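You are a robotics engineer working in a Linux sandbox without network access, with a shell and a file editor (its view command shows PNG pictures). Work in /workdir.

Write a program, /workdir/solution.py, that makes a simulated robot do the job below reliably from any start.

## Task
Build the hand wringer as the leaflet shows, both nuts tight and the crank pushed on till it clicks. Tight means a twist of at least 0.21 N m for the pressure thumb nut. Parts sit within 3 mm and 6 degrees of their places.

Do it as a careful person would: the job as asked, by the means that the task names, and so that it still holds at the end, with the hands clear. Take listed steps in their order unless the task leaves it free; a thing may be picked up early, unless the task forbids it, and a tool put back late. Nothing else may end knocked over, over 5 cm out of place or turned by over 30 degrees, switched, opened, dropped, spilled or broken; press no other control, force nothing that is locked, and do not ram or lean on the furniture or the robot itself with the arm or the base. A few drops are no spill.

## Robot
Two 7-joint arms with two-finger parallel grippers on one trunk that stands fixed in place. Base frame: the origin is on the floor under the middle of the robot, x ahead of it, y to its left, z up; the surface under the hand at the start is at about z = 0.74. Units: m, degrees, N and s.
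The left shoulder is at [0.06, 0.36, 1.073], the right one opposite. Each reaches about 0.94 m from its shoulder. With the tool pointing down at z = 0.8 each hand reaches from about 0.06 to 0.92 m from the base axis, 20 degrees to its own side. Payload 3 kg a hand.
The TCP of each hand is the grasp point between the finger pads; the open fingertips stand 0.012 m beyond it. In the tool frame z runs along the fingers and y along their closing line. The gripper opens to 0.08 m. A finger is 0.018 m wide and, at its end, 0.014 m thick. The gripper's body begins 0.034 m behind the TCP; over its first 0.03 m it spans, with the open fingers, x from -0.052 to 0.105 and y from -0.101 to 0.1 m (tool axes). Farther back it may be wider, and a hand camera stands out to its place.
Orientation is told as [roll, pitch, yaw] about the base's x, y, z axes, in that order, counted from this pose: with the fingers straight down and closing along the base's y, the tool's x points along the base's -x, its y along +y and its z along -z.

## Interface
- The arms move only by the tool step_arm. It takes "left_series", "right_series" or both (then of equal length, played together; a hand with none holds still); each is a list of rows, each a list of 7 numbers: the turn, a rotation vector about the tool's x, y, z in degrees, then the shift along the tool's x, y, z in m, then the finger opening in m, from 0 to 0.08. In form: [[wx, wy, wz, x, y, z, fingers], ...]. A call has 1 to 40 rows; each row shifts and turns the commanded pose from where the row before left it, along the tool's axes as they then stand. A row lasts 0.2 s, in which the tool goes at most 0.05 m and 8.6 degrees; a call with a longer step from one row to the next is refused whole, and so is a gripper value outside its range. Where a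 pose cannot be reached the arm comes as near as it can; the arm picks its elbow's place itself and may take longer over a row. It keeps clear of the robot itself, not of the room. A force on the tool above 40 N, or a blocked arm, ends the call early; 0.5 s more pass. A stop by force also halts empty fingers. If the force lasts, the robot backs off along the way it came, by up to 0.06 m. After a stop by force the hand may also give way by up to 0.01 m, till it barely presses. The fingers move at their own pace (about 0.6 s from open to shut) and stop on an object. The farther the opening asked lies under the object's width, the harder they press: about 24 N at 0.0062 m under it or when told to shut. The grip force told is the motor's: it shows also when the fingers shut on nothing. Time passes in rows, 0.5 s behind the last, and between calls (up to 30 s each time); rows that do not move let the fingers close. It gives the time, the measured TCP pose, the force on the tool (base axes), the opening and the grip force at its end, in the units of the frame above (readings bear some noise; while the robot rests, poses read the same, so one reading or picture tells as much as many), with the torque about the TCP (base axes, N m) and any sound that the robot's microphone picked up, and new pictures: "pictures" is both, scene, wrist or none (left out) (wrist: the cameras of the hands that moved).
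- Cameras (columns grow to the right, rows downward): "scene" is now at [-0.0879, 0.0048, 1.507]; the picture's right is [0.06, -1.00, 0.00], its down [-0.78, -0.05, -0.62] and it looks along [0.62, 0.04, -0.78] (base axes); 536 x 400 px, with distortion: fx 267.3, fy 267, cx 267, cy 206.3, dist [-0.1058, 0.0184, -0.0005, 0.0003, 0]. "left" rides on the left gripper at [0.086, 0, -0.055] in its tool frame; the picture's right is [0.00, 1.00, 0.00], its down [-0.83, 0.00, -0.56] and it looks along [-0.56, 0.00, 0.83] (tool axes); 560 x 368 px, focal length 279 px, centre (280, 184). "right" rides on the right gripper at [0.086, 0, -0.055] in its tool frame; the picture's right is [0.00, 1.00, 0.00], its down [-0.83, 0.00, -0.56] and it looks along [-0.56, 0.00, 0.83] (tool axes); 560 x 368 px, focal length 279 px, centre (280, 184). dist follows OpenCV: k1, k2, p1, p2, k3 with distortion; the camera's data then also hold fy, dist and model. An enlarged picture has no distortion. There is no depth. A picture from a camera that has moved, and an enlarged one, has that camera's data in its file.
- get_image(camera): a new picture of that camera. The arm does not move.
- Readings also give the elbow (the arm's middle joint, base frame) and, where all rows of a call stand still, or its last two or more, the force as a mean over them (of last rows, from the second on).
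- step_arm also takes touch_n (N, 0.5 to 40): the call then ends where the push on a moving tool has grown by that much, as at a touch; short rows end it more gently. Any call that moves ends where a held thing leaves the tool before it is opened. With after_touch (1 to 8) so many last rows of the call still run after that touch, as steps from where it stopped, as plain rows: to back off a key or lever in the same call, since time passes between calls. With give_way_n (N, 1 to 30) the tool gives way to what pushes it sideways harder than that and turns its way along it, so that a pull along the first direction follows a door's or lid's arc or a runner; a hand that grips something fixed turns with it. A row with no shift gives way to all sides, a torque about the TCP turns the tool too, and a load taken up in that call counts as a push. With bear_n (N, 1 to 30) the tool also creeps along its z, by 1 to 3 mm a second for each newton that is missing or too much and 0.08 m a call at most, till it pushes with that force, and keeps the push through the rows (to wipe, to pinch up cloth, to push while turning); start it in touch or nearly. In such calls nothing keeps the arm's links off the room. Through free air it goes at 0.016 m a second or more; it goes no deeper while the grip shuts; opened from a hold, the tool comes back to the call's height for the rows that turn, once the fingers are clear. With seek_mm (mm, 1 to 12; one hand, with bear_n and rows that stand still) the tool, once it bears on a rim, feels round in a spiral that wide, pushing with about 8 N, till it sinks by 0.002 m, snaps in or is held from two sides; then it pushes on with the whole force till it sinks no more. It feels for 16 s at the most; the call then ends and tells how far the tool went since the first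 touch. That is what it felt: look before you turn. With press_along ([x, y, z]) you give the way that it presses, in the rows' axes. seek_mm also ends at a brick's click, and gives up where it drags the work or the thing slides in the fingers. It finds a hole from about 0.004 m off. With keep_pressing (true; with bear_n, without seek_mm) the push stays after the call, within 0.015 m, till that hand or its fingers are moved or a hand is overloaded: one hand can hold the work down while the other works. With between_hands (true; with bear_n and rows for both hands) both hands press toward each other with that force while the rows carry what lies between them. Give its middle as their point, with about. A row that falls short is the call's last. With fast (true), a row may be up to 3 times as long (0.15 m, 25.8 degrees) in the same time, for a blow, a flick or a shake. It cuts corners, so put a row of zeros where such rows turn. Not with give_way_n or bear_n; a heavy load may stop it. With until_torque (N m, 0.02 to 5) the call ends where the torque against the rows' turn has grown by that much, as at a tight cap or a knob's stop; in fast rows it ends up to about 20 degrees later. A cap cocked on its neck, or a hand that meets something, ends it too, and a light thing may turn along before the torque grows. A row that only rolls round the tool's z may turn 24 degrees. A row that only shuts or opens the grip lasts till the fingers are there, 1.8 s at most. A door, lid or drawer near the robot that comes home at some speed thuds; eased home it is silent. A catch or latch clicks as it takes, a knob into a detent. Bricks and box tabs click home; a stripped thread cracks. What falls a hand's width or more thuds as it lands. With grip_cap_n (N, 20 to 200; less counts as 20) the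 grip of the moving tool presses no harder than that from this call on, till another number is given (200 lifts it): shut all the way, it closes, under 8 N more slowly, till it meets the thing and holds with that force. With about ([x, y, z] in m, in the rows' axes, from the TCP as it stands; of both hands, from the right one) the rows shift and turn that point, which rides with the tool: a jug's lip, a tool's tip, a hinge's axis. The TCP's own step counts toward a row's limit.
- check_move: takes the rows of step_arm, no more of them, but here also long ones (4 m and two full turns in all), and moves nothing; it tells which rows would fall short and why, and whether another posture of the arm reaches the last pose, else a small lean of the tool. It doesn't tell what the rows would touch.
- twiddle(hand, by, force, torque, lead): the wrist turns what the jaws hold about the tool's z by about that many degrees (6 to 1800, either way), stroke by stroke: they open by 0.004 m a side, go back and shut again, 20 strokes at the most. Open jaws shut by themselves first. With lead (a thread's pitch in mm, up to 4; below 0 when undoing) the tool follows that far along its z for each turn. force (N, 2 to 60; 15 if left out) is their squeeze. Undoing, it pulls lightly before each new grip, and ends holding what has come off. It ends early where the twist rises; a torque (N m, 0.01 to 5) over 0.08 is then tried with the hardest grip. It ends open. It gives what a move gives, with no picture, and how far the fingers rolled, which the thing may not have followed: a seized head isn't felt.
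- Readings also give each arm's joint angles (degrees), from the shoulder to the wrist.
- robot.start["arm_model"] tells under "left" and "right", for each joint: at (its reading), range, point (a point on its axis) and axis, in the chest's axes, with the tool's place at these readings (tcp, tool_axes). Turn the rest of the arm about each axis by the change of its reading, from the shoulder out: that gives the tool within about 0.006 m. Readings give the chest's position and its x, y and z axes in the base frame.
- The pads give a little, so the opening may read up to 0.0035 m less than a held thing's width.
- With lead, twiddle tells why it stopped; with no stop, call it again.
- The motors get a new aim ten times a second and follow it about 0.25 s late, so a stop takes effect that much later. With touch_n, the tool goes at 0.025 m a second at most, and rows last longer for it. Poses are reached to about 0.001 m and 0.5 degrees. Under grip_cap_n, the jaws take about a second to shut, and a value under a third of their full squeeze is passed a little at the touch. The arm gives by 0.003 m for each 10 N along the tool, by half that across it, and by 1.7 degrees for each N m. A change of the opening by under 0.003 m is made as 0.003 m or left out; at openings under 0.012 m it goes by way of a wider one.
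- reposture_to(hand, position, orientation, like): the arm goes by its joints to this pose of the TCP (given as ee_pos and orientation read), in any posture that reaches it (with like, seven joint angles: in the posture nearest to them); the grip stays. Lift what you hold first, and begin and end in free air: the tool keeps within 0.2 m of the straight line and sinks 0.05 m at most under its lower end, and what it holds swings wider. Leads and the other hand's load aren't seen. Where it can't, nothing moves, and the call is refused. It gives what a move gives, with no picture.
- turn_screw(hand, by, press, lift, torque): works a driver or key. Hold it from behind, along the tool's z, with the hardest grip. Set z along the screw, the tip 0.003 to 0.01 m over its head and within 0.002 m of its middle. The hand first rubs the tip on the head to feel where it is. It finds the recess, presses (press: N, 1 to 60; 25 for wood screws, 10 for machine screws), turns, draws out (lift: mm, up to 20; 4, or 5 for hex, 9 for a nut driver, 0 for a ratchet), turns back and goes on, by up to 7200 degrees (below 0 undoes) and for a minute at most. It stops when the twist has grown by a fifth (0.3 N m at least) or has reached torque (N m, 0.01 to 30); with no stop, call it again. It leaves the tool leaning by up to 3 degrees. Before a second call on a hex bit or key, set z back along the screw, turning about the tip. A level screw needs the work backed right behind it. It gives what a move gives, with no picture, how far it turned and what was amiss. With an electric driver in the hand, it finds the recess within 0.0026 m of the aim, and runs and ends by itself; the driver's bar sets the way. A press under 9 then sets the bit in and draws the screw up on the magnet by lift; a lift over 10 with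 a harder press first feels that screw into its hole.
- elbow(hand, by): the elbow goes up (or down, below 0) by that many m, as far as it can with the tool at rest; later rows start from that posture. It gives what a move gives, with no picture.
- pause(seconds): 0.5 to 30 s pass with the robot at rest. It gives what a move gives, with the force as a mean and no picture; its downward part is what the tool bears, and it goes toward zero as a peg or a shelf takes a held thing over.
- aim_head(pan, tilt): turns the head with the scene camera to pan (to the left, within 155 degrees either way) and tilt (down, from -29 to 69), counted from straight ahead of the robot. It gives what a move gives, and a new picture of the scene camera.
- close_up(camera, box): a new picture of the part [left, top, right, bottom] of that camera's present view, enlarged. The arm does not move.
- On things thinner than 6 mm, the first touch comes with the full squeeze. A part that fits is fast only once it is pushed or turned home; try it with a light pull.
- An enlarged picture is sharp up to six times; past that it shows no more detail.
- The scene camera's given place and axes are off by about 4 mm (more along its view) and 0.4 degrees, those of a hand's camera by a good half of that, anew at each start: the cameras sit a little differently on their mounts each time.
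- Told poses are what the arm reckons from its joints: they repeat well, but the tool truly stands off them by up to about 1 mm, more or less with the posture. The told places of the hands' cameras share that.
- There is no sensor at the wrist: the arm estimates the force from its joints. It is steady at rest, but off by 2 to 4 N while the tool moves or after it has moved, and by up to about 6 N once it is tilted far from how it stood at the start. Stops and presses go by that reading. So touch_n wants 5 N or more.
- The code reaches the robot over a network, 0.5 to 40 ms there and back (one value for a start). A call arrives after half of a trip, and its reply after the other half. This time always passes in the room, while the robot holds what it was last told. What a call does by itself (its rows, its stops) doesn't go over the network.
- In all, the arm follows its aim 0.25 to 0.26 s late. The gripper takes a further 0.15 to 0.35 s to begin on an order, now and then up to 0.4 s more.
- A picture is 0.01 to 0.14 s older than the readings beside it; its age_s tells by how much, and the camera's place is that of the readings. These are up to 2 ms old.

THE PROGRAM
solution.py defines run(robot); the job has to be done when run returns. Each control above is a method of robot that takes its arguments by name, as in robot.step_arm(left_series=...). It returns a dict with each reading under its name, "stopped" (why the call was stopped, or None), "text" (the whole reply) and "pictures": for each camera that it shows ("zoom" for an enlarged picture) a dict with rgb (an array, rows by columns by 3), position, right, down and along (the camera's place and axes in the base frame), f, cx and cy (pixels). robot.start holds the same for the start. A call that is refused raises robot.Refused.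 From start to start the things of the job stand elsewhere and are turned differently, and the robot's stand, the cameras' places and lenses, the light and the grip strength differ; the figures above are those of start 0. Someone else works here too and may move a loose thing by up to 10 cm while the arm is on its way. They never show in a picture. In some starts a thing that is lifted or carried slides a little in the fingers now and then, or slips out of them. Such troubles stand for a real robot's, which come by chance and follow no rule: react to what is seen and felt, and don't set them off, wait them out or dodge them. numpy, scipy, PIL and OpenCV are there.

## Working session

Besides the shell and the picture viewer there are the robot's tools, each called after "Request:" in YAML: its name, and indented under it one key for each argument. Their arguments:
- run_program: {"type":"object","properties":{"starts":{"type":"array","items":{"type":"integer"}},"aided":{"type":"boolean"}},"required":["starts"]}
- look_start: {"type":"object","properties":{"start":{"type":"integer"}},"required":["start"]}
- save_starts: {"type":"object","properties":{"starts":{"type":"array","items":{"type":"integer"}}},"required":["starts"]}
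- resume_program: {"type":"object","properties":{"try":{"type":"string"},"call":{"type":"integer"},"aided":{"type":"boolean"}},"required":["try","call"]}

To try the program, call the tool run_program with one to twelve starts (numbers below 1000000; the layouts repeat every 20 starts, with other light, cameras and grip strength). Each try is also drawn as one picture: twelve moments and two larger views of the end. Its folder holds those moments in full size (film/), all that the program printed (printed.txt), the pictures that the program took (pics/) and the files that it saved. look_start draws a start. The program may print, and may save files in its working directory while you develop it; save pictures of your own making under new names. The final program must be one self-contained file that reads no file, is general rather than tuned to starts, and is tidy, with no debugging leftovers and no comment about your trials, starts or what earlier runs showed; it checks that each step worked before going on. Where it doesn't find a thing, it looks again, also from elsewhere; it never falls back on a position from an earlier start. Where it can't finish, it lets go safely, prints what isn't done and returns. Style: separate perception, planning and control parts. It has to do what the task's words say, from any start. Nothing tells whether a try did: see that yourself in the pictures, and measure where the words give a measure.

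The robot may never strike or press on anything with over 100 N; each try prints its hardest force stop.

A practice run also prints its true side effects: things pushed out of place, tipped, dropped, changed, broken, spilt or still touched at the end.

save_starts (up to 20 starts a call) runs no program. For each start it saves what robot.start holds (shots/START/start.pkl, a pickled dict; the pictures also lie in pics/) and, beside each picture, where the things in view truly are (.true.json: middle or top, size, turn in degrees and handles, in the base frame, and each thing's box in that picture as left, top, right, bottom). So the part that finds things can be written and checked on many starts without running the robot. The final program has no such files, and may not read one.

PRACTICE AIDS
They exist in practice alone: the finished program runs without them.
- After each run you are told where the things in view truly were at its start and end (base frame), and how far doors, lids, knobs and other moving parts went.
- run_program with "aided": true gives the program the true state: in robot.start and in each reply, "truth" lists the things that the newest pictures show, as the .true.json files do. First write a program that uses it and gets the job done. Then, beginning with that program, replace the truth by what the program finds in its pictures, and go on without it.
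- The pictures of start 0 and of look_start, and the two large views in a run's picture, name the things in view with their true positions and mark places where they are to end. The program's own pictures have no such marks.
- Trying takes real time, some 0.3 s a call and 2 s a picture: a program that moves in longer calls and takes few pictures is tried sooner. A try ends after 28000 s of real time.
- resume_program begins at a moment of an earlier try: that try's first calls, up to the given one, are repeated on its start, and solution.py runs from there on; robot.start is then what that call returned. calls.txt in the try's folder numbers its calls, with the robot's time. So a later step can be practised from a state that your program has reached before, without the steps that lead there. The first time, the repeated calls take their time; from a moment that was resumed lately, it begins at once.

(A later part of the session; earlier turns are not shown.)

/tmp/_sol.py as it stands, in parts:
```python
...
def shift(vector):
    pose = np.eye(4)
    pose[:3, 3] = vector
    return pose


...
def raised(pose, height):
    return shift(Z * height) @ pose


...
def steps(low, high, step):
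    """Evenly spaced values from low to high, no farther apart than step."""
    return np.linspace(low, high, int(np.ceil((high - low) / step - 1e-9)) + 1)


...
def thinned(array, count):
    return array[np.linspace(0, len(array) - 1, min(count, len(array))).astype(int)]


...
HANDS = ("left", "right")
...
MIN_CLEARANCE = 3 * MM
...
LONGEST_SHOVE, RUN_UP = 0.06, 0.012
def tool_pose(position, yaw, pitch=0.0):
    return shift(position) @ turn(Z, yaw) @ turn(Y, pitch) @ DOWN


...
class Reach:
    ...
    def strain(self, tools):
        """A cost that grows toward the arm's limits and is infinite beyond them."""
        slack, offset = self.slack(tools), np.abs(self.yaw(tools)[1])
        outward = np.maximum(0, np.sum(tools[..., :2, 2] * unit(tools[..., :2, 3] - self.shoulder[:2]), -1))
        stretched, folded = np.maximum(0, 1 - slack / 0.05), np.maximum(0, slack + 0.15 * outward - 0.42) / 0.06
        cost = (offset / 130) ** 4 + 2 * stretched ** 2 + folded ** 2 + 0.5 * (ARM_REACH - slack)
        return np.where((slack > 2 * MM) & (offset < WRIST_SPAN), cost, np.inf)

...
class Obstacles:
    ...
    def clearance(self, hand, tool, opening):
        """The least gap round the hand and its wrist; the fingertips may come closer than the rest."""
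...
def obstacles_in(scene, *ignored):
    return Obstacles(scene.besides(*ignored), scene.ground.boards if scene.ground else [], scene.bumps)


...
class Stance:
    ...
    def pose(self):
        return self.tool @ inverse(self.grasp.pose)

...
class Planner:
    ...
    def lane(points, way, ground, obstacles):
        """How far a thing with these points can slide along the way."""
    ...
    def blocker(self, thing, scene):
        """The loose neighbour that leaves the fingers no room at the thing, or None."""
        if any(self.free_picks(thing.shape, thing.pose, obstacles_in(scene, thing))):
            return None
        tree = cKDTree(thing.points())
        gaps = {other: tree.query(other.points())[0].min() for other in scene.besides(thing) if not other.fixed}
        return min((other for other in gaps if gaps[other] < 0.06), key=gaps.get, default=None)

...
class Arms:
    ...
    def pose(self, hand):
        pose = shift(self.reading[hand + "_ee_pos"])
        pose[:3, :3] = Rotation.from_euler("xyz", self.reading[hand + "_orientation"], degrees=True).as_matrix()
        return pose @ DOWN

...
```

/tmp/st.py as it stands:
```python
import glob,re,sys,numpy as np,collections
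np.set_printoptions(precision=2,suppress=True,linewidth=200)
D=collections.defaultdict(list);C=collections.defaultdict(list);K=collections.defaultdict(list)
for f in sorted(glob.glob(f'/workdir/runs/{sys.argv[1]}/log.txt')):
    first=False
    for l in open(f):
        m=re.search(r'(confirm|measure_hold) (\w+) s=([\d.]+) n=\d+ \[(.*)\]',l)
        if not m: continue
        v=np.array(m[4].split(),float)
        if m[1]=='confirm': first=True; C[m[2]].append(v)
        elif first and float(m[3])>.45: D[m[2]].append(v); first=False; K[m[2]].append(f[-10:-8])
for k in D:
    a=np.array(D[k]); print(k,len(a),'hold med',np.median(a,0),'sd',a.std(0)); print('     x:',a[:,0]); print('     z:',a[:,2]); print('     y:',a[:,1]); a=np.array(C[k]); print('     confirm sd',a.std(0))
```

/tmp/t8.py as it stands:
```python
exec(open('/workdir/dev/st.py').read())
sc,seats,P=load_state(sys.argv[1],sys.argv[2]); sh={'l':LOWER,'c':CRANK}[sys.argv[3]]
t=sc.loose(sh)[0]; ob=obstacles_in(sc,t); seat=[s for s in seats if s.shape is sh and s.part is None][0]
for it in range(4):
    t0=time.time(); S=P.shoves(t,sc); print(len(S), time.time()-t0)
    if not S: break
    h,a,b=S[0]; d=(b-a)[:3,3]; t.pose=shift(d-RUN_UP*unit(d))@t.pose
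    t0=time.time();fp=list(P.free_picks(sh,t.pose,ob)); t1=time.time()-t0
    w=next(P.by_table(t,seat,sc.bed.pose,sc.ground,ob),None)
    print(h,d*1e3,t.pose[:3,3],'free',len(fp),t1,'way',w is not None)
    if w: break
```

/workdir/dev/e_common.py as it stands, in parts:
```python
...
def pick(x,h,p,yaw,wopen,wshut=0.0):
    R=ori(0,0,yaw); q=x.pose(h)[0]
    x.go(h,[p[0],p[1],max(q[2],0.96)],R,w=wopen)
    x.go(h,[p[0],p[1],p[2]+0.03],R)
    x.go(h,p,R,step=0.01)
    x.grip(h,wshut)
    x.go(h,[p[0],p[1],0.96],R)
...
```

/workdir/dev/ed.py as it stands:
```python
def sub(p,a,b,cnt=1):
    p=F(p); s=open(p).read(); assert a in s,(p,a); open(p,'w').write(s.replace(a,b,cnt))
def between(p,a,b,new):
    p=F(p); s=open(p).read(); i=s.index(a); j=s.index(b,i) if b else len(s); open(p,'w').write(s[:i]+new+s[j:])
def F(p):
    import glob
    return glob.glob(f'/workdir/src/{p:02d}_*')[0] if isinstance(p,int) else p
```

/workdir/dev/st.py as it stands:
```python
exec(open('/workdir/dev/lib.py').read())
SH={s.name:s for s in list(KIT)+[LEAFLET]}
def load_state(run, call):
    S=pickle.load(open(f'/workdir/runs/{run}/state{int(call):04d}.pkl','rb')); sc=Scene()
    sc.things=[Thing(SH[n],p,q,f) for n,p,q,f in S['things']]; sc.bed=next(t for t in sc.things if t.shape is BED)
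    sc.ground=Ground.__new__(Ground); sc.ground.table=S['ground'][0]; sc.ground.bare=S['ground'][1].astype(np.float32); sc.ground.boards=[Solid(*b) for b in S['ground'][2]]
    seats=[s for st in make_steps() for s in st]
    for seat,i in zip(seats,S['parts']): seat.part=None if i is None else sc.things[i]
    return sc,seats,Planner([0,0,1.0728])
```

```bash
cd /workdir; cat > /tmp/e.py <<'EOF'
exec(open('/workdir/dev/ed.py').read())
between(40,'    def shoves(self','    def blocker(self','''    def strokes(self, behind, way, lengths, around, obstacles):
        """Yields hands, poses of the shut fingers at the place behind a thing, and how far they can push from there."""
        for hand, yaw, pitch in itertools.product(HANDS, range(0, 360, 15), (0, -20, 20, -40, 40)):
            def fits(tool, things):
                return self.reach[hand].strain(tool) < np.inf and things.clearance(hand, tool, 0) > MIN_CLEARANCE

            start = tool_pose(behind, yaw, pitch)
            if fits(start, around) and fits(raised(start, 0.04), around):
                for length in itertools.takewhile(lambda far: fits(shift((RUN_UP + far) * way) @ start, obstacles), lengths):
                    yield hand, start, length

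    def shoves(self, thing, scene):
        """Hands with the two ends of a stroke that pushes the thing to where there is more room to grasp it."""
        obstacles, around, points = obstacles_in(scene, thing), obstacles_in(scene), thinned(thing.points(), 200)
        foot, options = np.r_[points[:, :2].mean(0), points[:, 2].min()], []
        for way in (apply(turn(Z, course), X) for course in range(0, 360, 15)):
            @cache
            def room(length):
                picks = self.picks(thing.shape, shift(length * way) @ thing.pose, 62)
                gaps = [obstacles.clearance(pick.hand, pick.tool, pick.grasp.width + 0.007) for pick in thinned(picks, 30)]
                return np.mean(sorted(gaps)[-4:] or [-1])

            lengths = steps(0, self.lane(points, way, scene.ground, obstacles), 0.01)[2:]
            behind = foot + (np.min((points - foot) @ way) - 2 * RUN_UP) * way + 0.019 * Z
            strokes = self.strokes(behind, way, lengths, around, obstacles) if len(lengths) else []
            options += [(room(length) + length / 20, hand, start, shift((RUN_UP + length) * way) @ start)
                        for hand, start, length in strokes]
        return [stroke for _, *stroke in sorted(options, key=lambda option: -option[0])]

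''')
EOF
python /tmp/e.py; sed -n 1,30p src/00*; grep -n "def thinned" -A4 src/00*
```

```text
"""Builds the hand wringer of the leaflet with a two-armed robot.

Sections: geometry, models, perception, planning, control, the job.
A pose is a 4x4 matrix in the base frame; lengths are in m unless a table says mm.
"""
import contextlib
import heapq
import itertools
from dataclasses import dataclass, field, replace
from functools import cached_property

import cv2
import numpy as np
from scipy.optimize import least_squares
from scipy.spatial import cKDTree
from scipy.spatial.transform import Rotation

cv2.setNumThreads(1)

# ---------------------------------------------------------------- geometry

MM = 1e-3
X, Y, Z = np.eye(3)


def shift(vector):
    pose = np.eye(4)
    pose[:3, 3] = vector
    return pose

102:def thinned(array, count):
103-    return array[np.linspace(0, len(array) - 1, min(count, len(array))).astype(int)]
104-
105-
106-@dataclass(eq=False)
```

```bash
cd /workdir; cat > /tmp/e.py <<'EOF'
exec(open('/workdir/dev/ed.py').read())
between(40,'    def shoves(self','    def blocker(self','''    def room_at(self, shape, pose, obstacles):
        """The gap round the hand in the roomiest few grasps of a thing in that pose."""
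        picks = thinned(np.array(self.picks(shape, pose, 62)), 30)
        return np.mean(sorted(obstacles.clearance(pick.hand, pick.tool, pick.grasp.width + 0.007) for pick in picks)[-4:] or [-1])

    def shoves(self, thing, scene):
        """Hands with the two ends of a stroke that pushes the thing to where there is more room to grasp it."""
        obstacles, around, points = obstacles_in(scene, thing), obstacles_in(scene), thinned(thing.points(), 200)
        foot, options = np.r_[points[:, :2].mean(0), points[:, 2].min()], []
        for way in (apply(turn(Z, course), X) for course in range(0, 360, 15)):
            lengths = steps(0, self.lane(points, way, scene.ground, obstacles), 0.01)[2:]
            behind = foot + (np.min((points - foot) @ way) - 2 * RUN_UP) * way + 0.019 * Z
            strokes = list(self.strokes(behind, way, lengths, around, obstacles)) if len(lengths) else []
            merits = {length: self.room_at(thing.shape, shift(length * way) @ thing.pose, obstacles) + length / 20
                      for length in {length for _, _, length in strokes}}
            options += [(merits[length], hand, start, shift((RUN_UP + length) * way) @ start) for hand, start, length in strokes]
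        return [stroke for _, *stroke in sorted(options, key=lambda option: -option[0])]

''')
EOF
python /tmp/e.py;timeout 280 python /tmp/t8.py 025_start73 134 l; timeout 280 python /tmp/t8.py 025_start68 1245 c
```

```text
112 7.277717351913452
left [-26.   -45.03   0.  ] [ 0.62 -0.16  0.75] free 41 1.4527969360351562 way True
35 11.14979076385498
left [-27.71 -16.     0.  ] [ 0.62 -0.1   0.75] free 0 0.12392902374267578 way False
221 14.67710542678833
right [-36.37 -21.     0.  ] [ 0.59 -0.11  0.75] free 2 0.14336252212524414 way True
```

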